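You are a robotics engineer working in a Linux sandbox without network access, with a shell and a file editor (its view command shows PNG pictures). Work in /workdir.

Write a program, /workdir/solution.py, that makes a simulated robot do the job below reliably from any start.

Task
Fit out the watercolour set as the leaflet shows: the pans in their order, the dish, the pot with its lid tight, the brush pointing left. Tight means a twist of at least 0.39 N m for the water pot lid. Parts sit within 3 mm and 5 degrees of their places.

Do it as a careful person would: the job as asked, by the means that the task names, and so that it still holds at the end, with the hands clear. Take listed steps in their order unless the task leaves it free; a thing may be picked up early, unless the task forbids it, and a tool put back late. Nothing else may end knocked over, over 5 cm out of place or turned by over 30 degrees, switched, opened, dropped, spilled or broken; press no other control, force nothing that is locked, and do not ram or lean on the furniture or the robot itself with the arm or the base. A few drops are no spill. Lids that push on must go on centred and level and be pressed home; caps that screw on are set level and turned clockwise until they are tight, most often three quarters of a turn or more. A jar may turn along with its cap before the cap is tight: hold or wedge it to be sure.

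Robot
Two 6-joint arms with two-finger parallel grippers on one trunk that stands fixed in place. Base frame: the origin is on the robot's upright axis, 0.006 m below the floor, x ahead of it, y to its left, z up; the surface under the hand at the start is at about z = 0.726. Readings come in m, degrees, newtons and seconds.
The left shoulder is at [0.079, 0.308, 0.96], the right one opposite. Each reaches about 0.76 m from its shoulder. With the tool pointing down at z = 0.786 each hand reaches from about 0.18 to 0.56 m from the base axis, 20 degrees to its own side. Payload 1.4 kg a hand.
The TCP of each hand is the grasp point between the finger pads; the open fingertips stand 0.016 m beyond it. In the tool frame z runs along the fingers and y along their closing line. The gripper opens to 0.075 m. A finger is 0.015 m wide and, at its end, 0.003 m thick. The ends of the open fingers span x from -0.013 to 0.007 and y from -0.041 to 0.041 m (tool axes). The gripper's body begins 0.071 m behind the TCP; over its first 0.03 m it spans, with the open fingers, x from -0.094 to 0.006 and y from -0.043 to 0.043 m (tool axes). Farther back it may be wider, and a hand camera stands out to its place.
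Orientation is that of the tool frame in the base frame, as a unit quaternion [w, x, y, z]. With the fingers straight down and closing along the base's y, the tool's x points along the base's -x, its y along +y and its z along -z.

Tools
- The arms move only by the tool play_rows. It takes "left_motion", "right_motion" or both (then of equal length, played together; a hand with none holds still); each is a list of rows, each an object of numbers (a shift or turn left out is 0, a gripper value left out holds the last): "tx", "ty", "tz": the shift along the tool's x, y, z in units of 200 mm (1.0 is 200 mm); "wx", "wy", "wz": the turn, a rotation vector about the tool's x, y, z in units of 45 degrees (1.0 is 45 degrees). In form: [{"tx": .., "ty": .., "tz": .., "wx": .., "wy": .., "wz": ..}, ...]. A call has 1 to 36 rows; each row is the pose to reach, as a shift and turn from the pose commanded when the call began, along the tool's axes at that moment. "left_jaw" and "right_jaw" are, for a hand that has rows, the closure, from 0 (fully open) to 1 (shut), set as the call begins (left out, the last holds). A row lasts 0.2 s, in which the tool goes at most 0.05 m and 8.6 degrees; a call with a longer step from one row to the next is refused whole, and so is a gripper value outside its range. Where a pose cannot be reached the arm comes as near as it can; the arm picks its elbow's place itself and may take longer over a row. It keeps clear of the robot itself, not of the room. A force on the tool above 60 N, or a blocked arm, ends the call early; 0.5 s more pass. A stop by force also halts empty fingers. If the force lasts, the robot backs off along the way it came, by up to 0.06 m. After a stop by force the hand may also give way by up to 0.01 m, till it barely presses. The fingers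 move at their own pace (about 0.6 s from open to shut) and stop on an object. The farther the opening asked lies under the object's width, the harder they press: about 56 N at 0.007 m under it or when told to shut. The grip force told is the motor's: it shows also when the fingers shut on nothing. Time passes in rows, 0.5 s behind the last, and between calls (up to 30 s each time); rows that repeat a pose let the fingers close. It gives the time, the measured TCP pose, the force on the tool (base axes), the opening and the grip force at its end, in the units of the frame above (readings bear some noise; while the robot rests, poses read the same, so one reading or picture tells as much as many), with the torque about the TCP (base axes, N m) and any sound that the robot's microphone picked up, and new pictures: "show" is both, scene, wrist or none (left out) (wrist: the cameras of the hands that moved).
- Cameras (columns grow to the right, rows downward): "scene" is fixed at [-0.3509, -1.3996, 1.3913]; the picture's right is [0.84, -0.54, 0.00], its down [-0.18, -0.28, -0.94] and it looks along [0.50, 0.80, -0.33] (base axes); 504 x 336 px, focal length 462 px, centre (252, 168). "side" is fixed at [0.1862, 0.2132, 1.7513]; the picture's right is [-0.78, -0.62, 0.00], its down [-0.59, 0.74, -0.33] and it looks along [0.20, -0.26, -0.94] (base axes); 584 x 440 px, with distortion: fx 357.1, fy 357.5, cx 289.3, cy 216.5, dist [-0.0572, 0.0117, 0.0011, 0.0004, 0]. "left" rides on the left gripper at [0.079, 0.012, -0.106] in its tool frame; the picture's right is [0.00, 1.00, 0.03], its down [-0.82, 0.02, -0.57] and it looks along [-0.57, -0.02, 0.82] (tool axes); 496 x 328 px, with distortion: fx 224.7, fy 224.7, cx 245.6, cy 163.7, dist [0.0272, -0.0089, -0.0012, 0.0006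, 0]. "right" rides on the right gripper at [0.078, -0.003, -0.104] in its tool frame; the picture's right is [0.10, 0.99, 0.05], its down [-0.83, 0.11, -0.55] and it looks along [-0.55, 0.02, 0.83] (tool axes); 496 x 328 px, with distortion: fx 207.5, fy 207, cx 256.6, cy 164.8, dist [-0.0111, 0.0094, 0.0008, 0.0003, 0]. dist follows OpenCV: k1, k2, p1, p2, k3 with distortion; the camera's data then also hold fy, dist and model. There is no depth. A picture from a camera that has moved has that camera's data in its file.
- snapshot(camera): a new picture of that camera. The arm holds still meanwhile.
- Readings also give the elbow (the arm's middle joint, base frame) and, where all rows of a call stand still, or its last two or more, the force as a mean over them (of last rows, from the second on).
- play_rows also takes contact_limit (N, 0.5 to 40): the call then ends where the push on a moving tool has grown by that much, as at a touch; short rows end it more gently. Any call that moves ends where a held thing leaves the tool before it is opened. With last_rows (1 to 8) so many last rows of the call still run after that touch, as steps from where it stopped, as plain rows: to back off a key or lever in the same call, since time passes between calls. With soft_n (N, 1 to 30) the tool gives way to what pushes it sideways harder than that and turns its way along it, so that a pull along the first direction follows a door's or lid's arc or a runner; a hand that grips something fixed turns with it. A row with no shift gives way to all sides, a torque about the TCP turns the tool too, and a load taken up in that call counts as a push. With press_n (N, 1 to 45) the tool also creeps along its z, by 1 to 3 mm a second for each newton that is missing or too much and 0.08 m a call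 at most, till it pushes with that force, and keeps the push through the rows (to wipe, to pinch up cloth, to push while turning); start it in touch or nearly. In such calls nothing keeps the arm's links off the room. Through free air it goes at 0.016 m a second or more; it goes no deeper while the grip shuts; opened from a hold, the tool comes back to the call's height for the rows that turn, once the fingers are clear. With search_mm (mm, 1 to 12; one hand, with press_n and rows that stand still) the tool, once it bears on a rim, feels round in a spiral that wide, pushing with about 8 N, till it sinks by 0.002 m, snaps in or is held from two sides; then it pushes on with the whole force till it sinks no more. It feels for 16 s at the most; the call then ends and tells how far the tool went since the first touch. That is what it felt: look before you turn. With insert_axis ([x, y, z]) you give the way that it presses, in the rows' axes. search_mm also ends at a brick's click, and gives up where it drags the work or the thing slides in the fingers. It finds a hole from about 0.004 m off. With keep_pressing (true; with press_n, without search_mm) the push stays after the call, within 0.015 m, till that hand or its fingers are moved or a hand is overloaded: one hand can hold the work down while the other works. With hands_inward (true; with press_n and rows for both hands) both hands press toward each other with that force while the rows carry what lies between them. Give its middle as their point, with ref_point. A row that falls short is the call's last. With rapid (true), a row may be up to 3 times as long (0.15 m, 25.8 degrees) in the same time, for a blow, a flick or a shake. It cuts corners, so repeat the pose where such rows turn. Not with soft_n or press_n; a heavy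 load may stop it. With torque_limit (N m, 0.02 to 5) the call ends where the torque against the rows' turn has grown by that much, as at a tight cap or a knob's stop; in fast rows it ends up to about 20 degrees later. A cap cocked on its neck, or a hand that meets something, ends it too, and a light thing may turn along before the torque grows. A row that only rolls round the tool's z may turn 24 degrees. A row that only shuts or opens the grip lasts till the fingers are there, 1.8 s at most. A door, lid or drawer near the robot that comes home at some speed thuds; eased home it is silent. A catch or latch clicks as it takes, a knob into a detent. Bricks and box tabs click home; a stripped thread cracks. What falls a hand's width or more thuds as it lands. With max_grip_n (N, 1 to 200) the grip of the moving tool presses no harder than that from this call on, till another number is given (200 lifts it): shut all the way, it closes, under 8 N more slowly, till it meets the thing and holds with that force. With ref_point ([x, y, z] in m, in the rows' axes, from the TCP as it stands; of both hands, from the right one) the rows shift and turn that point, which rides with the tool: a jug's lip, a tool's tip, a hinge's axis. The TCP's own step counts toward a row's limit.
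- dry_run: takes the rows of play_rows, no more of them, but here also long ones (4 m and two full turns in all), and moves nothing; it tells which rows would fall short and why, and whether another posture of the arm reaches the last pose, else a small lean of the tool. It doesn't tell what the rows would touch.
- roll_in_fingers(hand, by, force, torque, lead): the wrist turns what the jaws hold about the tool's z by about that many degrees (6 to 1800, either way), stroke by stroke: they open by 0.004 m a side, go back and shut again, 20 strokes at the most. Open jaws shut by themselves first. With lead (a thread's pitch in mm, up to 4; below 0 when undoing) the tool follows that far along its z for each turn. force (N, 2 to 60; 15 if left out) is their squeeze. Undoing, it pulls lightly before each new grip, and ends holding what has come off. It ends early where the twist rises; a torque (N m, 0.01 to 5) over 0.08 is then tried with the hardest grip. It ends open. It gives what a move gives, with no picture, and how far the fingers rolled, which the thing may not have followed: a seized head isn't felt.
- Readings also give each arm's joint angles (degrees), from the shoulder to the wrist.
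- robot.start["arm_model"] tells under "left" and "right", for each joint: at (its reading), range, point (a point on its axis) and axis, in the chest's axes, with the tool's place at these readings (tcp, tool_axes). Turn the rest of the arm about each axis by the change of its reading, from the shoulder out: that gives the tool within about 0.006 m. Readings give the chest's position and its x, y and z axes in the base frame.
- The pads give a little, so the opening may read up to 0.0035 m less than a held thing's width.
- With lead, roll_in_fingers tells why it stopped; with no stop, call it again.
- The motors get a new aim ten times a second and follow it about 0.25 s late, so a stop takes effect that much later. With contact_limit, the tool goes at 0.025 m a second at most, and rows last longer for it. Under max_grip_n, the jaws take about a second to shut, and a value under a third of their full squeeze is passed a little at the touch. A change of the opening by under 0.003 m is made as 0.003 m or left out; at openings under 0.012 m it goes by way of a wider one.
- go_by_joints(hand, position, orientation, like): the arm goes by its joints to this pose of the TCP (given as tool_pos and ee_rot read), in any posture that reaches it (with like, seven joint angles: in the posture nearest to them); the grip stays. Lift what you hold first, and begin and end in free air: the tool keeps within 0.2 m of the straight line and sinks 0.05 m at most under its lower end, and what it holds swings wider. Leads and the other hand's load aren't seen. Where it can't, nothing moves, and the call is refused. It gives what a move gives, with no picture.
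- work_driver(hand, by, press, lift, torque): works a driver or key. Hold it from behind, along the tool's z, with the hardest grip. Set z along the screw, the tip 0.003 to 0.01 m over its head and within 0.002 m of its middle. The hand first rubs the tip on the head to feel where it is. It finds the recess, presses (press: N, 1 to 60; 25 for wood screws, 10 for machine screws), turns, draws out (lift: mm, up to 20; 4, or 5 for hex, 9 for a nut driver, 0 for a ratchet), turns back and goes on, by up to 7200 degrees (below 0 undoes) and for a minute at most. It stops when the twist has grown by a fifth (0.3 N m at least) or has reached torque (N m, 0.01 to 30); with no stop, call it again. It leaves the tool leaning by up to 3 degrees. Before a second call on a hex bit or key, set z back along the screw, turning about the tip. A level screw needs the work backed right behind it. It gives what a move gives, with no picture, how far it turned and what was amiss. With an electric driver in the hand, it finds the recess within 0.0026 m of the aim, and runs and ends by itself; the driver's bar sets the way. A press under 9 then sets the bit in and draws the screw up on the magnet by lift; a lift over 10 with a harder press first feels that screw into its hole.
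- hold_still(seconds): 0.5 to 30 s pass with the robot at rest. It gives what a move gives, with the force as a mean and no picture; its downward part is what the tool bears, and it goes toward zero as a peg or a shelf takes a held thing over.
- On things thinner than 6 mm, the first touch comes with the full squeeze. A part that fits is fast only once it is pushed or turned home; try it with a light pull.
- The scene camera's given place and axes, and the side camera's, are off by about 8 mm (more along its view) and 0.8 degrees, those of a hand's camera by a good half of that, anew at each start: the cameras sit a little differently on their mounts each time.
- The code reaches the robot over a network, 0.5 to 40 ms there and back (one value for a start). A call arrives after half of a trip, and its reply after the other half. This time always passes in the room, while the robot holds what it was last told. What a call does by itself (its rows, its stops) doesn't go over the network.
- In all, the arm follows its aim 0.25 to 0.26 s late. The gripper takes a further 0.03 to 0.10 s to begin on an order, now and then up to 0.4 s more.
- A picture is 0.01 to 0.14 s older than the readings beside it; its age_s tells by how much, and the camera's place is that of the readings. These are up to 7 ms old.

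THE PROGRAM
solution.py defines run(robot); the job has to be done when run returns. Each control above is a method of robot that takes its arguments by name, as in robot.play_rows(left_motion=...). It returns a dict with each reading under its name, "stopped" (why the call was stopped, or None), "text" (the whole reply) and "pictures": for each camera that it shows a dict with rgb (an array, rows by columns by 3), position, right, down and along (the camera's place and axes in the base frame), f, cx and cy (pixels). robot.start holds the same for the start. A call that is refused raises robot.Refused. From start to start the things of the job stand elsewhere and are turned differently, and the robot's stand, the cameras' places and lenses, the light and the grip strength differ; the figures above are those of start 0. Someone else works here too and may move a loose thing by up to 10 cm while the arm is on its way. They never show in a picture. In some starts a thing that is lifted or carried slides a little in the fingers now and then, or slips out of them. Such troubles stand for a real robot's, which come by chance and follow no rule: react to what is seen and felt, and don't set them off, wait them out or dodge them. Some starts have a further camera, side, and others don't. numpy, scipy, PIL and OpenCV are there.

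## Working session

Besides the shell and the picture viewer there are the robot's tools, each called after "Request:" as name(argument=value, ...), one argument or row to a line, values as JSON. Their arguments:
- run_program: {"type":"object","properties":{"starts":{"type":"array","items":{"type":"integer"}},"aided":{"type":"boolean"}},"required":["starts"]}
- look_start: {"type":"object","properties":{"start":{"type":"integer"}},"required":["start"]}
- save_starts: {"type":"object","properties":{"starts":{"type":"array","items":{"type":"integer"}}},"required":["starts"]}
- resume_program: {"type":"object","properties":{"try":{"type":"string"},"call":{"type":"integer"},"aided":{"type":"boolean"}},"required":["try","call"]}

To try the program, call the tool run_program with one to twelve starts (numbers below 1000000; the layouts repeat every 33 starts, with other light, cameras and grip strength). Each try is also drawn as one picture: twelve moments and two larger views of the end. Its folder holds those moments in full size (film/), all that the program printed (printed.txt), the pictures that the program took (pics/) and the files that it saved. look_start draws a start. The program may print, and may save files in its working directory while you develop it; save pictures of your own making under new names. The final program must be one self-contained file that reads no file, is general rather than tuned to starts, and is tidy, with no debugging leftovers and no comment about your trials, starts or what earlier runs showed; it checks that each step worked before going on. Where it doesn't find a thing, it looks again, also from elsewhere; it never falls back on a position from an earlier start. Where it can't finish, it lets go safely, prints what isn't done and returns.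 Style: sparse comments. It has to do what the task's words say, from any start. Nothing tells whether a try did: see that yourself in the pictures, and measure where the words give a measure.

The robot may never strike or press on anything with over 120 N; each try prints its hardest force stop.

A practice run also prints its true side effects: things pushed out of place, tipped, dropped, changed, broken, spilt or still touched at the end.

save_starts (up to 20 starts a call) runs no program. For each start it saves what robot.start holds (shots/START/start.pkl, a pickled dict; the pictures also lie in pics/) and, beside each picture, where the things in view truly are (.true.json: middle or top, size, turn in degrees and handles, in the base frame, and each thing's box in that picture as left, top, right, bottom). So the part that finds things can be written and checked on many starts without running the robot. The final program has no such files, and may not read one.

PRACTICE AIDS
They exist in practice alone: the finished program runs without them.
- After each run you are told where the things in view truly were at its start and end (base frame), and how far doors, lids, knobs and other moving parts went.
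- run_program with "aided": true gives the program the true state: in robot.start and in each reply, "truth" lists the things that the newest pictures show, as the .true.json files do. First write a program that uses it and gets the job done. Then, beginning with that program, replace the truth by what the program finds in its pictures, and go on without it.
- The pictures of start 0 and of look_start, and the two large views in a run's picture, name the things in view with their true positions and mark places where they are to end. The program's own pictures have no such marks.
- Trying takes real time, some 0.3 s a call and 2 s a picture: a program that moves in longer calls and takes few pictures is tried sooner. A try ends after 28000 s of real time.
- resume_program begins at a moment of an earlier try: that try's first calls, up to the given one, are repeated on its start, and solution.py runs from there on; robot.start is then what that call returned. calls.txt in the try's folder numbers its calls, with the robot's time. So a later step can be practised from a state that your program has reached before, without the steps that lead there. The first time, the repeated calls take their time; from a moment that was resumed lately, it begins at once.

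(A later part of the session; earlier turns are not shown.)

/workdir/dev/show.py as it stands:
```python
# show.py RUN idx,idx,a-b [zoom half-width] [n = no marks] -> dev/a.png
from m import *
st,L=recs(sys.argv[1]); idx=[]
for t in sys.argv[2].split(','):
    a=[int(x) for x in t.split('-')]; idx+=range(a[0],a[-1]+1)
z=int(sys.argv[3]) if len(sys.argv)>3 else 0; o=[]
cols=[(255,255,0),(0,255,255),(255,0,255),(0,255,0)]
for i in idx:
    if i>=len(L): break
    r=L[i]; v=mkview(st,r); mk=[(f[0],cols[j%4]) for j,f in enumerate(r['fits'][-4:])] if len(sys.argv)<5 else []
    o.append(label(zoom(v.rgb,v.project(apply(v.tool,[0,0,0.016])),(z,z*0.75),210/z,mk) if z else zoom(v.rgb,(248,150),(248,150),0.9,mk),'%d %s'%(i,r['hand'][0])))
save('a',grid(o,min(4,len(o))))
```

Request:
run_program(
  starts=[0,1,3,6,10],
  aided=true,
)

```text
start 0: the program ran to its end; ended at 1683 s after 1389 calls; force stops 0; side effects: none; picture: runs/021_start0/film.png
truly, at the start (base frame, m): walnut paint holder middle [0.452, -0.096, 0.752], turned -30.0 degrees; yellow paint pan middle [0.483, 0.063, 0.742], turned -14.0 degrees; orange paint pan middle [0.331, 0.147, 0.733], turned -95.0 degrees; red paint pan middle [0.659, 0.109, 0.742], turned 133.0 degrees; purple paint pan middle [0.641, 0.049, 0.742], turned 85.0 degrees; blue paint pan middle [0.552, 0.119, 0.742], turned 126.0 degrees; green paint pan middle [0.567, 0.055, 0.742], turned 85.0 degrees; brown paint pan middle [0.344, 0.085, 0.733], turned 156.0 degrees; black paint pan middle [0.559, 0.182, 0.742], turned 38.0 degrees; mixing dish middle [0.415, -0.289, 0.741], turned -68.0 degrees; water pot middle [0.386, -0.424, 0.75], turned -176.0 degrees; red paint brush middle [0.638, -0.337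, 0.749], turned 85.0 degrees; water pot lid middle [0.546, -0.369, 0.741], turned 166.0 degrees; watercolour work board middle [0.561, -0.112, 0.738], turned -95.0 degrees; small blue t-shirt middle [0.596, -0.587, 0.761], its own corners (two of the hem, then the upper outer ends) [[0.528, -0.58, 0.728], [0.584, -0.584, 0.728], [0.617, -0.682, 0.728], [0.545, -0.5, 0.732]], the middle of its top edge [0.687, -0.599, 0.728], 21% lying open
truly, at the end (base frame, m): walnut paint holder middle [0.451, -0.093, 0.752], turned -31.0 degrees; yellow paint pan middle [0.384, 0.003, 0.756], turned -31.0 degrees; orange paint pan middle [0.41, -0.013, 0.756], turned -31.0 degrees; red paint pan middle [0.659, 0.109, 0.742], turned 133.0 degrees; purple paint pan middle [0.642, 0.049, 0.742], turned 85.0 degrees; blue paint pan middle [0.553, 0.119, 0.742], turned 126.0 degrees; green paint pan middle [0.568, 0.055, 0.742], turned 85.0 degrees; brown paint pan middle [0.344, 0.085, 0.733], turned 156.0 degrees; black paint pan middle [0.559, 0.182, 0.742], turned 38.0 degrees; mixing dish middle [0.399, -0.082, 0.758], turned -95.0 degrees; water pot middle [0.487, -0.134, 0.765], turned 178.0 degrees; red paint brush middle [0.293, -0.273, 0.732], turned -1.0 degrees; water pot lid middle [0.487, -0.134, 0.786], turned 52.0 degrees; small blue t-shirt middle [0.596, -0.587, 0.761], its own corners (two of the hem, then the upper outer ends) [[0.528, -0.58, 0.728], [0.584, -0.584, 0.728], [0.617, -0.682, 0.728], [0.545, -0.5, 0.732]], the middle of its top edge [0.687, -0.599, 0.728], 21% lying open; small packing board middle [0.429, -0.537, 0.574], turned -95.0 degrees
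['brush']

start 1: the program ran to its end; ended at 1529 s after 1283 calls; force stops 0; side effects: paints brush is still touched; picture: runs/021_start1/film.png
truly, at the start (base frame, m): walnut paint holder middle [0.335, -0.125, 0.745], turned -88.0 degrees; yellow paint pan middle [0.56, 0.079, 0.737], turned -107.0 degrees; orange paint pan middle [0.41, 0.249, 0.729], turned -175.0 degrees; red paint pan middle [0.494, 0.005, 0.737], turned 90.0 degrees; purple paint pan middle [0.307, 0.07, 0.729], turned 17.0 degrees; blue paint pan middle [0.57, 0.009, 0.737], turned -125.0 degrees; green paint pan middle [0.478, 0.18, 0.737], turned -145.0 degrees; brown paint pan middle [0.399, 0.147, 0.734], turned -59.0 degrees; black paint pan middle [0.497, 0.086, 0.737], turned -50.0 degrees; mixing dish middle [0.362, -0.333, 0.739], turned -116.0 degrees; water pot middle [0.295, -0.422, 0.745], turned 32.0 degrees; red paint brush middle [0.547, -0.384, 0.745], turned -100.0 degrees; water pot lid middle [0.45, -0.408, 0.736], turned 64.0 degrees; watercolour work board middle [0.487, -0.149, 0.733], turned -100.0 degrees; watercolour leaflet middle [0.716, -0.267, 0.844], turned -97.0 degrees
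truly, at the end (base frame, m): walnut paint holder middle [0.331, -0.123, 0.745], turned -90.0 degrees; yellow paint pan middle [0.378, -0.014, 0.752], turned -90.0 degrees; orange paint pan middle [0.379, -0.045, 0.752], turned 90.0 degrees; red paint pan middle [0.494, 0.005, 0.737], turned 90.0 degrees; purple paint pan middle [0.307, 0.07, 0.729], turned 17.0 degrees; blue paint pan middle [0.57, 0.009, 0.737], turned -125.0 degrees; green paint pan middle [0.478, 0.18, 0.737], turned -145.0 degrees; brown paint pan middle [0.398, 0.148, 0.734], turned -59.0 degrees; black paint pan middle [0.498, 0.086, 0.737], turned -50.0 degrees; mixing dish middle [0.313, -0.072, 0.75], turned -129.0 degrees; water pot middle [0.313, -0.175, 0.759], turned -23.0 degrees; red paint brush middle [0.286, -0.442, 0.963], turned 149.0 degrees; water pot lid middle [0.312, -0.174, 0.779], turned 72.0 degrees; small blue t-shirt middle [0.483, -0.626, 0.756], its own corners (two of the hem, then the upper outer ends) [[0.416, -0.613, 0.723], [0.472, -0.622, 0.723], [0.496, -0.723, 0.723], [0.44, -0.535, 0.727]], the middle of its top edge [0.573, -0.646, 0.723], 21% lying open; watercolour work board middle [0.488, -0.149, 0.733], turned -100.0 degrees
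['brush']

start 3: the program ran to its end; ended at 1921 s after 1339 calls; force stops 0; side effects: none; picture: runs/021_start3/film.png
truly, at the start (base frame, m): walnut paint holder middle [0.447, -0.086, 0.745], turned -180.0 degrees; yellow paint pan middle [0.632, 0.231, 0.735], turned 78.0 degrees; orange paint pan middle [0.502, 0.294, 0.726], turned 90.0 degrees; red paint pan middle [0.716, 0.198, 0.735], turned 64.0 degrees; purple paint pan middle [0.672, 0.065, 0.735], turned -131.0 degrees; blue paint pan middle [0.579, 0.158, 0.735], turned 107.0 degrees; green paint pan middle [0.514, 0.097, 0.735], turned 118.0 degrees; brown paint pan middle [0.508, 0.166, 0.735], turned -122.0 degrees; black paint pan middle [0.589, 0.106, 0.735], turned -137.0 degrees; mixing dish middle [0.404, -0.247, 0.736], turned 113.0 degrees; water pot middle [0.398, -0.365, 0.751], turned -120.0 degrees; red paint brush middle [0.594, -0.312, 0.743], turned -104.0 degrees; water pot lid middle [0.511, -0.32, 0.734], turned 129.0 degrees; watercolour work board middle [0.551, -0.075, 0.731], turned -104.0 degrees; watercolour leaflet middle [0.775, -0.177, 0.851], turned -105.0 degrees; small blue t-shirt middle [0.513, -0.55, 0.754], its own corners (two of the hem, then the upper outer ends) [[0.447, -0.533, 0.721], [0.502, -0.546, 0.721], [0.519, -0.648, 0.721], [0.476, -0.456, 0.725]], the middle of its top edge [0.601, -0.577, 0.721], 21% lying open
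truly, at the end (base frame, m): walnut paint holder middle [0.454, -0.093, 0.745], turned -175.0 degrees; yellow paint pan middle [0.566, -0.133, 0.75], turned 5.0 degrees; orange paint pan middle [0.304, 0.078, 0.726], turned -1.0 degrees; red paint pan middle [0.717, 0.198, 0.735], turned 64.0 degrees; purple paint pan middle [0.673, 0.066, 0.735], turned -131.0 degrees; blue paint pan middle [0.58, 0.158, 0.735], turned 107.0 degrees; green paint pan middle [0.515, 0.097, 0.735], turned 118.0 degrees; brown paint pan middle [0.509, 0.167, 0.735], turned -122.0 degrees; black paint pan middle [0.59, 0.106, 0.735], turned -137.0 degrees; mixing dish middle [0.504, -0.072, 0.751], turned 106.0 degrees; water pot middle [0.401, -0.081, 0.759], turned 126.0 degrees; red paint brush middle [0.421, -0.029, 0.762], turned -175.0 degrees; water pot lid middle [0.401, -0.081, 0.779], turned 7.0 degrees; small blue t-shirt middle [0.513, -0.55, 0.754], its own corners (two of the hem, then the upper outer ends) [[0.447, -0.533, 0.721], [0.502, -0.546, 0.721], [0.519, -0.648, 0.721], [0.476, -0.456, 0.725]], the middle of its top edge [0.601, -0.577, 0.721], 21% lying open
['orange pan', 'brush']

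start 6: the program ran to its end; ended at 1258 s after 917 calls; force stops 0; side effects: none; picture: runs/021_start6/film.png
truly, at the start (base frame, m): walnut paint holder middle [0.497, -0.059, 0.756], turned -168.0 degrees; yellow paint pan middle [0.425, 0.139, 0.745], turned 144.0 degrees; orange paint pan middle [0.398, 0.232, 0.745], turned -43.0 degrees; red paint pan middle [0.612, 0.104, 0.745], turned -28.0 degrees; purple paint pan middle [0.519, 0.11, 0.745], turned -90.0 degrees; blue paint pan middle [0.57, 0.159, 0.745], turned -43.0 degrees; green paint pan middle [0.531, 0.253, 0.745], turned -34.0 degrees; brown paint pan middle [0.561, 0.209, 0.745], turned -67.0 degrees; black paint pan middle [0.466, 0.067, 0.745], turned 154.0 degrees; mixing dish middle [0.467, -0.313, 0.744], turned -101.0 degrees; water pot middle [0.567, -0.408, 0.763], turned -12.0 degrees; red paint brush middle [0.714, -0.291, 0.754], turned 101.0 degrees; water pot lid middle [0.649, -0.318, 0.744], turned -94.0 degrees; watercolour work board middle [0.567, -0.081, 0.741], turned -79.0 degrees
truly, at the end (base frame, m): walnut paint holder middle [0.503, -0.058, 0.756], turned -166.0 degrees; yellow paint pan middle [0.627, -0.081, 0.761], turned -167.0 degrees; orange paint pan middle [0.595, -0.089, 0.761], turned 14.0 degrees; red paint pan middle [0.612, 0.104, 0.745], turned -28.0 degrees; purple paint pan middle [0.519, 0.11, 0.745], turned -90.0 degrees; blue paint pan middle [0.57, 0.16, 0.745], turned -43.0 degrees; green paint pan middle [0.531, 0.253, 0.745], turned -34.0 degrees; brown paint pan middle [0.561, 0.209, 0.745], turned -67.0 degrees; black paint pan middle [0.466, 0.067, 0.745], turned 154.0 degrees; mixing dish middle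 [0.467, -0.313, 0.744], turned -101.0 degrees; water pot middle [0.445, -0.054, 0.771], turned 156.0 degrees; red paint brush middle [0.714, -0.291, 0.754], turned 101.0 degrees; water pot lid middle [0.445, -0.054, 0.792], turned 124.0 degrees
['dish', 'brush']

start 10: the program ran to its end; ended at 1741 s after 1422 calls; force stops 0; side effects: none; picture: runs/021_start10/film.png
truly, at the start (base frame, m): walnut paint holder middle [0.541, 0.049, 0.742], turned 16.0 degrees; yellow paint pan middle [0.522, 0.272, 0.731], turned -102.0 degrees; orange paint pan middle [0.379, 0.393, 0.722], turned 139.0 degrees; red paint pan middle [0.577, 0.301, 0.731], turned -115.0 degrees; purple paint pan middle [0.37, 0.158, 0.722], turned -18.0 degrees; blue paint pan middle [0.61, 0.201, 0.731], turned -17.0 degrees; green paint pan middle [0.443, 0.275, 0.731], turned -5.0 degrees; brown paint pan middle [0.63, 0.273, 0.731], turned 128.0 degrees; black paint pan middle [0.54, 0.179, 0.731], turned -29.0 degrees; mixing dish middle [0.53, -0.233, 0.733], turned -30.0 degrees; water pot middle [0.533, -0.307, 0.749], turned 172.0 degrees; red paint brush middle [0.713, -0.201, 0.74], turned -81.0 degrees; water pot lid middle [0.622, -0.266, 0.731], turned -5.0 degrees; watercolour work board middle [0.576, 0.014, 0.727], turned -81.0 degrees
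truly, at the end (base frame, m): walnut paint holder middle [0.543, 0.048, 0.742], turned 16.0 degrees; yellow paint pan middle [0.419, 0.066, 0.747], turned -164.0 degrees; orange paint pan middle [0.451, 0.075, 0.747], turned -165.0 degrees; red paint pan middle [0.578, 0.301, 0.731], turned -115.0 degrees; purple paint pan middle [0.37, 0.158, 0.722], turned -18.0 degrees; blue paint pan middle [0.61, 0.201, 0.731], turned -17.0 degrees; green paint pan middle [0.444, 0.275, 0.731], turned -5.0 degrees; brown paint pan middle [0.631, 0.273, 0.731], turned 128.0 degrees; black paint pan middle [0.541, 0.179, 0.731], turned -29.0 degrees; mixing dish middle [0.496, 0.015, 0.749], turned 20.0 degrees; water pot middle [0.601, 0.045, 0.757], turned 36.0 degrees; red paint brush middle [0.361, -0.292, 0.721], turned -1.0 degrees; water pot lid middle [0.601, 0.045, 0.778], turned -113.0 degrees
['brush']
```

```bash
cd /workdir/dev; for s in 0 1 3 6 10; do echo == $s; grep -h "TROUBLE\|HOME\|CALL\|left behind\|meeting\|real time" ../runs/021_start$s/notes.txt | cut -c1-130 | head -24; done
```

```text
== 0
#47 TROUBLE the holder isn't where it was
#71 HOME yellow pan 0.0968 -0.328 3.52 [-0.15 -0.05 0.3 ]
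#91 TROUBLE the orange pan doesn't go in
#108 HOME orange pan 0.369 -0.885 0.239 [-0.76 -0.16 0.56]
#110 TROUBLE the dish isn't where it was
#118 TROUBLE the dish isn't where it was
#126 TROUBLE the dish isn't where it was
#139 TROUBLE the holder isn't where it was
#159 TROUBLE the dish doesn't go in
#178 HOME dish 0.311 1.61 3.34 [ 0.97 -0.19 -1.31]
#189 HOME pot 0.166 -1.61 0.195 [-1.11 -0.08 1.17]
#203 TROUBLE the lid doesn't go in
#209 HOME lid 0.9 1.01 0.0994 [ 0.15 -0.61 -1.2 ]
#225 left behind 0.168
#225 meeting 3.16 [ 330. -250. 928.14] -40
#259 HOME closed pot 0.997 1.24 0.22 [ 0.29 -0.07 -1.57]
#265 TROUBLE the brush isn't where it was
#270 TROUBLE the brush isn't where it was
#280 TROUBLE the brush is out of reach
#292 TROUBLE the brush is out of reach
#304 TROUBLE the brush is out of reach
#316 TROUBLE the brush is out of reach
#328 TROUBLE the brush is out of reach
#341 TROUBLE the brush is out of reach
== 1
#64 TROUBLE the yellow pan doesn't go in
#73 HOME yellow pan 0.283 -1.07 0.139 [-0.06 -0.94 0.58]
#87 HOME orange pan 0.0472 0.129 0.215 [ 0.09 -0.05 -0.09]
#95 HOME dish 0.51 -0.979 0.0299 [ 0.39 -0.73 0.73]
#103 TROUBLE the pot isn't where it was
#105 TROUBLE the pot isn't where it was
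#124 HOME pot 0.787 -1.42 0.244 [-1.22 0.4 1. ]
#134 HOME lid 0.395 0.183 0.153 [ 0.19 -0.08 -0.38]
#148 left behind 0.206
#148 meeting 3.37 [ 330. -250. 915.32] -40
#164 CALL 712 play_rows None left hand out of reach, approached as far as the arm can: row 1 (row 1: the arm can't take that pose 
#168 CALL 735 play_rows None left hand out of reach, approached as far as the arm can: row 1 (row 1: the arm can't take that pose 
#174 HOME closed pot 0.648 1.61 4.33 [ 0.16 -0.83 -1.51]
#190 TROUBLE the closed pot doesn't go in
#203 TROUBLE the closed pot doesn't go in
#214 HOME closed pot 1 1.57 0.183 [ 0.11 -0.07 -1.86]
#235 TROUBLE the brush doesn't go in
#252 TROUBLE the brush doesn't go in
#253 TROUBLE there is no room to put the brush down
#268 TROUBLE the brush doesn't go in
#269 TROUBLE there is no room to put the brush down
#286 TROUBLE the brush doesn't go in
#287 TROUBLE there is no room to put the brush down
#301 TROUBLE the brush doesn't go in
== 3
#60 HOME yellow pan 0.553 -0.717 0.25 [0.89 0.1 0.13]
#88 TROUBLE the orange pan doesn't go in
#103 TROUBLE the orange pan doesn't go in
#121 TROUBLE the orange pan doesn't go in
#136 TROUBLE the orange pan doesn't go in
#157 TROUBLE the orange pan doesn't go in
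#172 TROUBLE the orange pan doesn't go in
#192 TROUBLE the orange pan doesn't go in
#208 TROUBLE the orange pan doesn't go in
#219 HOME dish 1.11 -0.986 2.86 [-0.28 -0.39 1.4 ]
#227 HOME pot 1.82 -3.55 0.467 [ 0.79 -3.5 1.74]
#236 HOME pot 0.691 -0.251 0.21 [0.1 0.46 0.56]
#245 HOME lid 3.47 -1.59 1.02 [ 1.39 -3.45 -0.85]
#264 HOME lid 1.14 0.851 0.219 [-0.75 0.64 -1.02]
#279 left behind 0.198
#279 meeting 4.18 [ 280. -250. 959.12] -20
#304 HOME closed pot 0.188 0.524 0.0774 [ 0.37 -0.12 -0.4 ]
#313 HOME brush 2.7 4.96 0.221 [-1.52 -0.33 -5.43]
#317 TROUBLE the brush isn't where it was
#319 HOME brush 5.83 0.314 0.579 [ 4.92 -1.94 -2.47]
#320 TROUBLE no way to bring the brush to its place
#322 HOME brush 4.76 6.03 0.504 [ 1.23 -3.46 -6.74]
#323 TROUBLE no way to bring the brush to its place
#325 HOME brush 5.1 4.14 0.436 [ 2.47 -2.86 -5.38]
== 6
#53 HOME yellow pan 0.331 -0.37 0.418 [0.14 0.15 0.45]
#70 HOME orange pan 0.127 -0.903 0.221 [0.78 0.18 0.44]
#71 TROUBLE the dish isn't where it was
#76 TROUBLE the dish isn't where it was
#81 TROUBLE the dish isn't where it was
#86 TROUBLE the dish isn't where it was
#91 TROUBLE the dish isn't where it was
#96 TROUBLE the dish isn't where it was
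#101 TROUBLE the dish isn't where it was
#106 TROUBLE the dish isn't where it was
#118 HOME pot 0.174 -0.468 0.153 [0.05 0.1 0.49]
#130 HOME lid 0.435 0.119 0.0288 [-0.03 0.35 0.29]
#144 left behind 0.194
#144 meeting 3.05 [ 380. -250. 908.34] -40
#173 HOME closed pot 0.777 0.53 0.109 [ 0.67 0.38 -0.54]
#174 TROUBLE no way to bring the brush to its place
#179 TROUBLE no way to bring the brush to its place
#184 TROUBLE no way to bring the brush to its place
#189 TROUBLE no way to bring the brush to its place
#194 TROUBLE the brush isn't where it was
#199 TROUBLE no way to bring the brush to its place
#204 TROUBLE no way to bring the brush to its place
#209 TROUBLE no way to bring the brush to its place
#213 real time 1.61e+03 cpu 123
== 10
#69 HOME yellow pan 0.845 0.459 0.085 [ 0.32 -0.85 -0.33]
#78 HOME orange pan 0.592 0.248 0.777 [-0.05 -0.54 -0.34]
#98 TROUBLE the dish doesn't go in
#102 TROUBLE the holder wasn't found again
#120 HOME dish 0.461 -1.1 0.273 [-0.22 -0.58 1.02]
#138 HOME pot 0.293 0.23 0.0886 [-0.02 -0.37 -0.03]
#154 HOME lid 0.699 2.53 0.286 [ 0.85 -1.88 -1.62]
#180 left behind 0.159
#180 meeting 3.47 [380. 250. 895.8] 60
#202 HOME closed pot 0.438 2.79 0.0507 [ 0.71 -2.24 -1.57]
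#205 TROUBLE the brush isn't where it was
#215 TROUBLE the brush is out of reach
#230 TROUBLE the brush isn't where it was
#232 TROUBLE the brush isn't where it was
#235 TROUBLE no way to bring the brush to its place
#240 TROUBLE the brush isn't where it was
#247 TROUBLE the brush isn't where it was
#258 TROUBLE the brush isn't where it was
#262 real time 2.33e+03 cpu 185
```

```bash
cd /workdir/dev && for s in 0 6; do echo == $s; grep -h " ST \|foot\|clasp" ../runs/021_start$s/notes.txt | cut -c1-140 | head -34; done
```

```text
== 0
#213 ST stroke Mz 0.0899 F [6.6, 0.4, 9.3] [2.4, 0.7, -0.2] 0.07 lag 1.39 pot (110.0, 1) rel 239 call 892
#217 ST stroke Mz 0.086 F [0.0, -1.1, 7.6] [2.1, 0.9, -0.6] 0.02 lag 1.22 pot (48.0, 1) rel 152 call 908
#221 ST stroke Mz 0.098 F [5.5, 1.2, 7.8] [3.0, -0.2, 0.3] 0.02 lag 1.32 pot (-24.0, 1) rel 76 call 924
#224 ST stroke Mz 0.0669 F [6.0, 1.7, 7.8] [2.8, 1.1, -0.6] 0.04 lag 0.896 pot (-46.0, 1) rel 310 call 940
#226 foot 0.952 59 [ 3.85 -4.02 -4.3 0.17 0.1 0.01]
#227 foot 0.921 58 [-0.17 0.98 -0.87 0.43 0.31 0.04]
#227 clasp [-0.52 1.52 -0.15 0.25 0.58 0.13]
#228 foot 0.873 55 [ 0.15 1.56 -0.3 0.58 -0.78 -0.46]
#228 clasp [-0.44 1.22 0.89 0.51 -0.94 -0.55]
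#229 ST clasped 39.6 Mz -0.0648 F [4.8, 0.3, -0.1] [-0.4, 1.1, 4.1] -0.02 lag -0.322 pot (80.0, 25) rel 312 call 963
#230 ST twist Mz 0.0612 F [-4.5, -0.3, -1.0] [-0.8, 0.9, 2.0] -0.04 lag 0.992 pot (80.0, 24) rel 309 call 965
#231 ST twist Mz 0.108 F [-0.4, -0.3, 0.8] [0.4, 0.6, 1.9] -0.03 lag 1.03 pot (80.0, 24) rel 304 call 967
#232 ST twist Mz 0.102 F [-4.0, -0.7, -0.4] [-0.8, 1.0, 1.8] -0.01 lag 0.821 pot (80.0, 24) rel 299 call 974
#233 ST twist Mz 0.0645 F [-4.1, -0.4, -1.8] [0.0, 0.8, 2.1] 0.02 lag 1.35 pot (81.0, 24) rel 294 call 981
#234 ST twist Mz 0.101 F [-3.7, -0.6, -2.0] [-0.7, 0.3, 2.8] 0.01 lag 1.35 pot (81.0, 24) rel 290 call 988
#235 ST twist Mz 0.0843 F [-5.4, 0.4, -1.1] [0.2, 1.9, 2.4] 0.02 lag 1.07 pot (80.0, 24) rel 286 call 990
#236 ST twist Mz 0.0945 F [-3.5, -1.3, 0.0] [-1.2, 1.4, 1.7] -0.02 lag 1.35 pot (80.0, 24) rel 281 call 992
#237 ST twist Mz 0.0989 F [-4.2, -0.6, -0.8] [-1.4, 1.1, 1.4] -0.04 lag 1.42 pot (81.0, 24) rel 276 call 994
#238 ST twist Mz 0.0731 F [-5.7, -0.1, -1.5] [0.4, 1.3, 2.8] -0.02 lag 1.34 pot (80.0, 24) rel 272 call 996
#239 ST twist Mz 0.113 F [-4.5, -1.3, -0.5] [-0.2, 2.5, 2.7] -0.05 lag 1.28 pot (80.0, 24) rel 267 call 998
#240 ST clasped 39.6 Mz -0.0202 F [5.0, -0.3, 0.1] [0.6, 1.0, 0.9] -0.01 lag -0.524 pot (132.0, 24) rel 260 call 1004
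#241 ST twist Mz 0.188 F [-5.8, -0.6, -2.8] [-0.2, 0.0, 0.0] -0.1 lag 0.952 pot (132.0, 24) rel 257 call 1011
#242 ST twist Mz 0.263 F [-3.9, -1.8, -1.1] [-0.6, 1.3, -0.2] -0.09 lag 1.61 pot (132.0, 24) rel 253 call 1013
#243 ST twist Mz 0.306 F [-5.6, -1.3, -1.7] [0.2, 0.9, -0.6] -0.16 lag 2.13 pot (132.0, 24) rel 249 call 1015
#244 ST twist Mz 0.458 F [-6.0, -0.1, -1.0] [0.8, -0.4, 0.6] -0.25 lag 2.63 pot (131.0, 24) rel 246 call 1017
#245 ST twist Mz 0.586 F [-5.6, -2.2, -1.3] [0.1, 3.5, 2.8] -0.36 lag 3.18 pot (131.0, 24) rel 242 call 1019
#246 ST twist Mz 0.567 F [-2.1, -2.7, -0.1] [-1.6, 4.0, 1.4] -0.42 lag 3.55 pot (131.0, 24) rel 238 call 1021
#247 ST twist Mz 0.805 F [-6.4, -1.1, -1.3] [0.1, 1.6, 1.6] -0.58 lag 4.43 pot (131.0, 24) rel 234 call 1028
#248 ST twist Mz 1.47 F [-9.0, -0.7, -2.5] [2.3, 2.5, 1.8] -1.13 lag 7.69 pot (129.0, 24) rel 235 call 1030
#249 ST twist Mz 2.17 F [-11.8, 0.0, -2.2] [4.0, 2.3, 2.5] -1.69 lag 11 pot (128.0, 25) rel 235 call 1032
== 6
#134 ST stroke Mz 0.0437 F [5.9, 2.0, 10.2] [-0.6, -0.2, -2.1] 0.04 lag 0.721 pot (179.0, 1) rel 239 call 574
#137 ST stroke Mz 0.0728 F [5.4, 2.3, 8.4] [0.6, 0.6, -1.5] 0.06 lag 0.721 pot (168.0, 1) rel 101 call 598
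#140 ST stroke Mz 0.17 F [3.0, -0.3, 7.4] [0.6, -0.4, -2.0] 0.02 lag 1.25 pot (130.0, 1) rel 351 call 607
#143 ST stroke Mz 0.134 F [6.7, 1.7, 8.5] [0.5, -1.5, -1.9] 0.04 lag 1.45 pot (-17.0, 1) rel 350 call 616
#145 foot 0.81 51 [ 7.18 -10.57 0.53 -0.36 -0.3 -0.04]
#146 foot 0.905 57 [-0.5 5.2 -2.32 -0.08 -0.32 -0.11]
#146 clasp [-1.75 5.64 -1.19 -0.42 -0.33 -0.04]
#147 foot 0.937 59 [-0.57 -1.63 0.34 -0.01 -0.42 -0.16]
#147 clasp [-1.16 -1.43 1.78 -0.39 -0.55 -0.35]
#148 foot 0.969 62 [-0.94 2.17 -1.23 -0.28 1.92 0.82]
#148 clasp [-2.33 2.34 -4.16 0.17 2.26 1.05]
#149 foot 0.875 56 [-1.13 0.04 -0.39 0.54 -0.64 -0.38]
#149 clasp [-2.63 0.81 -2.06 0.78 -0.17 -0.27]
#150 foot 0.873 55 [-0.26 -0.6 0.6 0.06 0.48 0.18]
#150 clasp [-0.08 -1. 1.86 -0.1 0.49 0. ]
#151 ST clasped 42.8 Mz -0.0329 F [4.6, 0.2, -0.1] [0.5, -1.2, 1.7] 0.1 lag -0.134 pot (101.0, 24) rel 350 call 638
#152 ST twist Mz 0.184 F [-5.8, -0.2, -2.0] [0.8, -2.6, 1.4] -0.1 lag 1.3 pot (101.0, 24) rel 346 call 640
#153 ST twist Mz 0.242 F [-3.3, -0.9, -0.6] [1.0, 0.2, 1.3] -0.17 lag 1.74 pot (100.0, 24) rel 343 call 642
#154 ST twist Mz 0.307 F [-0.9, -1.7, 0.2] [-0.8, 2.4, 2.4] -0.18 lag 1.81 pot (100.0, 24) rel 338 call 649
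#155 ST twist Mz 0.32 F [-5.9, -0.9, -2.0] [-1.2, 3.2, 2.6] -0.22 lag 2.46 pot (100.0, 24) rel 333 call 651
#156 ST twist Mz 0.32 F [-4.3, -1.2, -0.5] [0.3, 0.0, 0.1] -0.22 lag 2.21 pot (100.0, 24) rel 328 call 655
#157 ST twist Mz 0.97 F [-7.6, -1.1, -1.5] [2.3, 0.4, 0.1] -0.72 lag 5.01 pot (99.0, 24) rel 327 call 657
#158 ST twist Mz 1.05 F [-3.0, -0.3, -0.1] [2.7, 0.2, 0.1] -0.72 lag 5.27 pot (94.0, 24) rel 328 call 659
#159 ST twist Mz 1.29 F [-8.5, -2.1, -1.9] [3.4, 0.3, 0.8] -0.98 lag 6.78 pot (90.0, 24) rel 329 call 661
#160 ST twist Mz 1.57 F [-10.5, -1.4, -2.4] [4.2, 0.7, 0.1] -1.24 lag 8.38 pot (90.0, 24) rel 328 call 663
```

```bash
cd /workdir/dev && for s in 1 3 10; do grep -h " ST " ../runs/021_start$s/notes.txt | sed -E 's/.*ST (\w).* Mz ([-0-9.e]+) .* rel ([0-9]+).*/\1 \2 \3;/' | tr '\n' ' '; echo; done; cat > n.sh <<'E'
# n.sh RUN from to [grep -v pattern]
awk -v a=$2 -v b=$3 '{n=substr($1,2)+0} n>=a&&n<=b' /workdir/runs/$1/notes.txt | grep -v "${4:-miss}" | cut -c1-${5:-120}
E
sh n.sh 021_start0 46 47; sh n.sh 021_start0 76 91 'miss\|holder\|loose'; echo; sh n.sh 021_start3 70 88 'miss\|holder\|loose'
```

```text
s 0.048 16; s 0.0841 244; s 0.147 120; s 0.108 120; c -0.0886 124; t 0.177 121; t 0.264 117; t 0.409 113; t 0.436 109; t 0.507 105; t 0.572 101; t 1.15 99; t 1.28 99; t 1.24 100; t 1.19 100; c -0.0658 96; t 0.717 97; t 1.42 98; t 1.6 99; 
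s 0.0852 127; s 0.0687 62; s 0.0566 351; s 0.0455 280; c -0.0291 285; t 0.0653 282; t 0.0768 277; t 0.146 272; t 0.277 267; t 0.401 263; t 0.477 258; t 0.624 255; t 0.745 250; t 0.739 245; t 1.39 244; c -0.0335 245; t 0.763 245; t 1.45 246; t 1.56 245; 
s 0.0885 155; s 0.0969 91; s 0.0563 20; s 0.0815 337; s 0.0667 284; s 0.0711 243; c -0.0757 248; t 0.125 243; t 0.128 238; t 0.222 233; t 0.314 228; t 0.372 223; t 0.414 217; t 0.437 212; t 1.21 212; t 1.63 211; 
#46 yellow pan 1 90 [-0.06 0.05 0.06 -0. -0. 0.02] loose 0.0228 0.87
#46 holder 0.966 227 [-1.25 -0.73 0.38 -0.28 -3.4 -0.02]
#46 AT [ 1.12 1.61 1.07 -0.72 2.49 0.13] F [-4.7, 3.9, 7.4]
#47 yellow pan 1 111 [ 0.22 -0.15 -0.15 -0.01 0. 0.03] loose 0.0176 0.976
#47 holder 0.432 128 [-2.46 0.69 0.97 0.5 1.68 -0.1 ]
#47 TROUBLE the holder isn't where it was
#77 AT [ 0.37 1.59 5.48 3.22 -4.96 -0.13] F [-5.2, 5.2, 0.4]
#78 AT [ 1.94 1.09 6.97 3.11 -5.28 -0.24] F [-0.1, 0.0, 2.8]
#78 sink -2.47 -2.54
#79 AT [ 1.63 0.9 0.36 -0.61 2.44 0.01] F [-5.8, 4.9, 7.1]
#80 AT [ 2.44 -1.24 1. -1.95 -7.65 -0.24] F [-4.0, 3.8, 1.9]
#81 AT [-0.45 -3.39 7.49 -2.72 -5.1 -0.14] F [-0.4, -0.2, 1.7]
#82 AT [ 1.89 -2.22 5.3 -3.02 -4.9 -0.13] F [-3.6, 1.5, 1.8]
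#82 sink -1.1 -1.46
#83 AT [ 3.19 -2.12 1.32 -2.97 2.39 -0.31] F [-5.1, 3.6, 8.4]
#84 AT [-2.97 1.99 1.99 4.72 2.12 0.42] F [-6.8, 4.2, 1.9]
#85 AT [-0.96 2.13 6.89 2.8 4.66 -0.14] F [0.6, 0.1, 2.0]
#86 AT [-1.36 3.75 6.45 3.28 4.8 -0.08] F [-2.0, 1.4, 2.0]
#87 AT [-2.89 3.19 5.97 3.31 5.26 -0.03] F [-5.7, 5.4, 0.6]
#87 sink -1.51 -2.56
#87 sink -2.56 -2.56
#88 AT [-0.27 1.64 0.49 0.03 3.73 -0.25] F [4.0, -4.3, 7.9]
#89 AT [-4.29 -3.46 3.79 -1.96 2.15 -0.15] F [-1.0, 0.0, 2.4]
#90 AT [-2.38 -2.68 5.59 -3.39 4.65 0.06] F [0.4, -1.5, 1.8]
#90 sink -2.57 -3.24
#91 AT [-0.18 -1.57 -0.62 -3.98 4.14 -0.32] F [4.4, -3.1, 7.6]
#91 TROUBLE the orange pan doesn't go in

#71 AT [-0.06 -4.06 5.48 -3.19 4.8 0.18] F [-8.5, -1.9, 2.0]
#72 AT [-4.07 -2.38 6.21 -3.08 5.21 -0.16] F [-2.6, -0.3, 2.0]
#73 AT [-1.94 -2.37 6.74 -3.32 5.06 0.16] F [-0.5, 0.3, 2.5]
#73 sink 1.21 1.75
#74 AT [-1.74 -1.74 2.37 -1.32 0.85 0.29] F [-8.2, -2.3, 8.4]
#75 AT [-1.16 2.16 3.92 3.02 4.78 -0.02] F [-10.4, -4.5, 1.0]
#76 AT [-0.84 2.64 5.14 3.38 4.79 -0. ] F [-8.3, -2.6, 0.3]
#77 AT [-3.39 2.24 7.2 3.44 5.27 -0.11] F [-1.1, -0.7, 2.3]
#78 AT [-0.88 2.5 5.09 3.39 4.72 -0.04] F [-7.7, -3.7, 1.2]
#78 sink 0.715 0.926
#79 AT [-4.21 -1.06 1.27 0.46 1.29 0.51] F [-7.2, -3.3, 9.6]
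#80 AT [ 9.58 -2.3 -0.02 -4.47 -8.16 -0.96] F [6.2, 1.5, 5.5]
#81 AT [ 0.79 -1.06 6.88 -3.41 -4.59 -0.04] F [-10.1, -3.3, 0.9]
#82 AT [ 3.28 -0.92 0.4 -2.88 -5.75 -0.04] F [-3.2, -0.4, -1.4]
#83 AT [-0.75 -4.17 7.55 -3.48 -4.22 0.14] F [-10.1, -3.3, 1.1]
#84 AT [ 1.11 -3.29 6.28 -3.2 -4.77 0.25] F [-3.3, -0.6, 2.4]
#84 sink 0.0621 -4.14
#85 AT [ 2.89 -1.61 -0.66 -1.94 -0.51 0.35] F [9.7, 4.1, 4.0]
#86 AT [-2.24 -0.86 6.18 -2.68 4.89 -0.35] F [0.8, 1.4, 1.3]
#87 AT [-1.73 -2.17 4.65 -3.18 4.83 0.07] F [2.9, 0.9, 0.8]
#87 sink -1.11 -1.5
#88 AT [-2.14 -1.82 -0.5 -1.4 1.06 0.44] F [-9.3, -3.0, 5.8]
#88 TROUBLE the orange pan doesn't go in
```

```bash
cd /workdir/dev && cat > ms.py <<'E'
from m import *
for d in sorted(glob.glob('../runs/%s_*'%sys.argv[1])):
    A=np.array([' '.join(re.findall(r'\[(.*?)\]',l)).split() for l in open(d+'/notes.txt') if ' miss ' in l],float)
    print(d[8:],len(A),'miss mad',(np.median(abs(A[:,:6]),0)*1.48).round(1),'lead',np.median(A[:,6:12],0).round(1),'trail',np.median(A[:,12:],0).round(2))
E
python3 ms.py 021; python3 show.py 021_start3 72,74,75,77,78,81,85,88 60
```

```text
021_start0 147 miss mad [0.7 0.5 1.1 0.2 0.3 0.2] lead [ 0.8 -0.1  0.2  0.  -0.3  0. ] trail [ 0.    0.24  0.23 -0.67 -0.36 -0.56]
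021_start1 130 miss mad [0.8 0.7 0.7 0.2 0.2 0.1] lead [ 1.1 -0.1  0.5  0.1 -0.4 -0.1] trail [-0.06  0.15  0.13 -0.64 -0.39 -0.6 ]
021_start10 89 miss mad [1.7 0.8 1.4 0.2 0.3 0.2] lead [ 0.1 -0.2  0.9 -0.  -0.1 -0. ] trail [-0.01  0.12  0.11 -0.5  -0.55 -0.54]
021_start3 147 miss mad [0.7 0.5 0.8 0.2 0.2 0.2] lead [ 0.4 -0.4  0.4  0.  -0.1 -0.2] trail [-0.05  0.21  0.07 -0.37 -0.41 -0.4 ]
021_start6 41 miss mad [0.9 0.6 0.8 0.2 0.2 0.2] lead [ 0.1 -0.1  0.6  0.1 -0.1 -0. ] trail [ 0.    0.13  0.14 -0.46 -0.45 -0.57]
```

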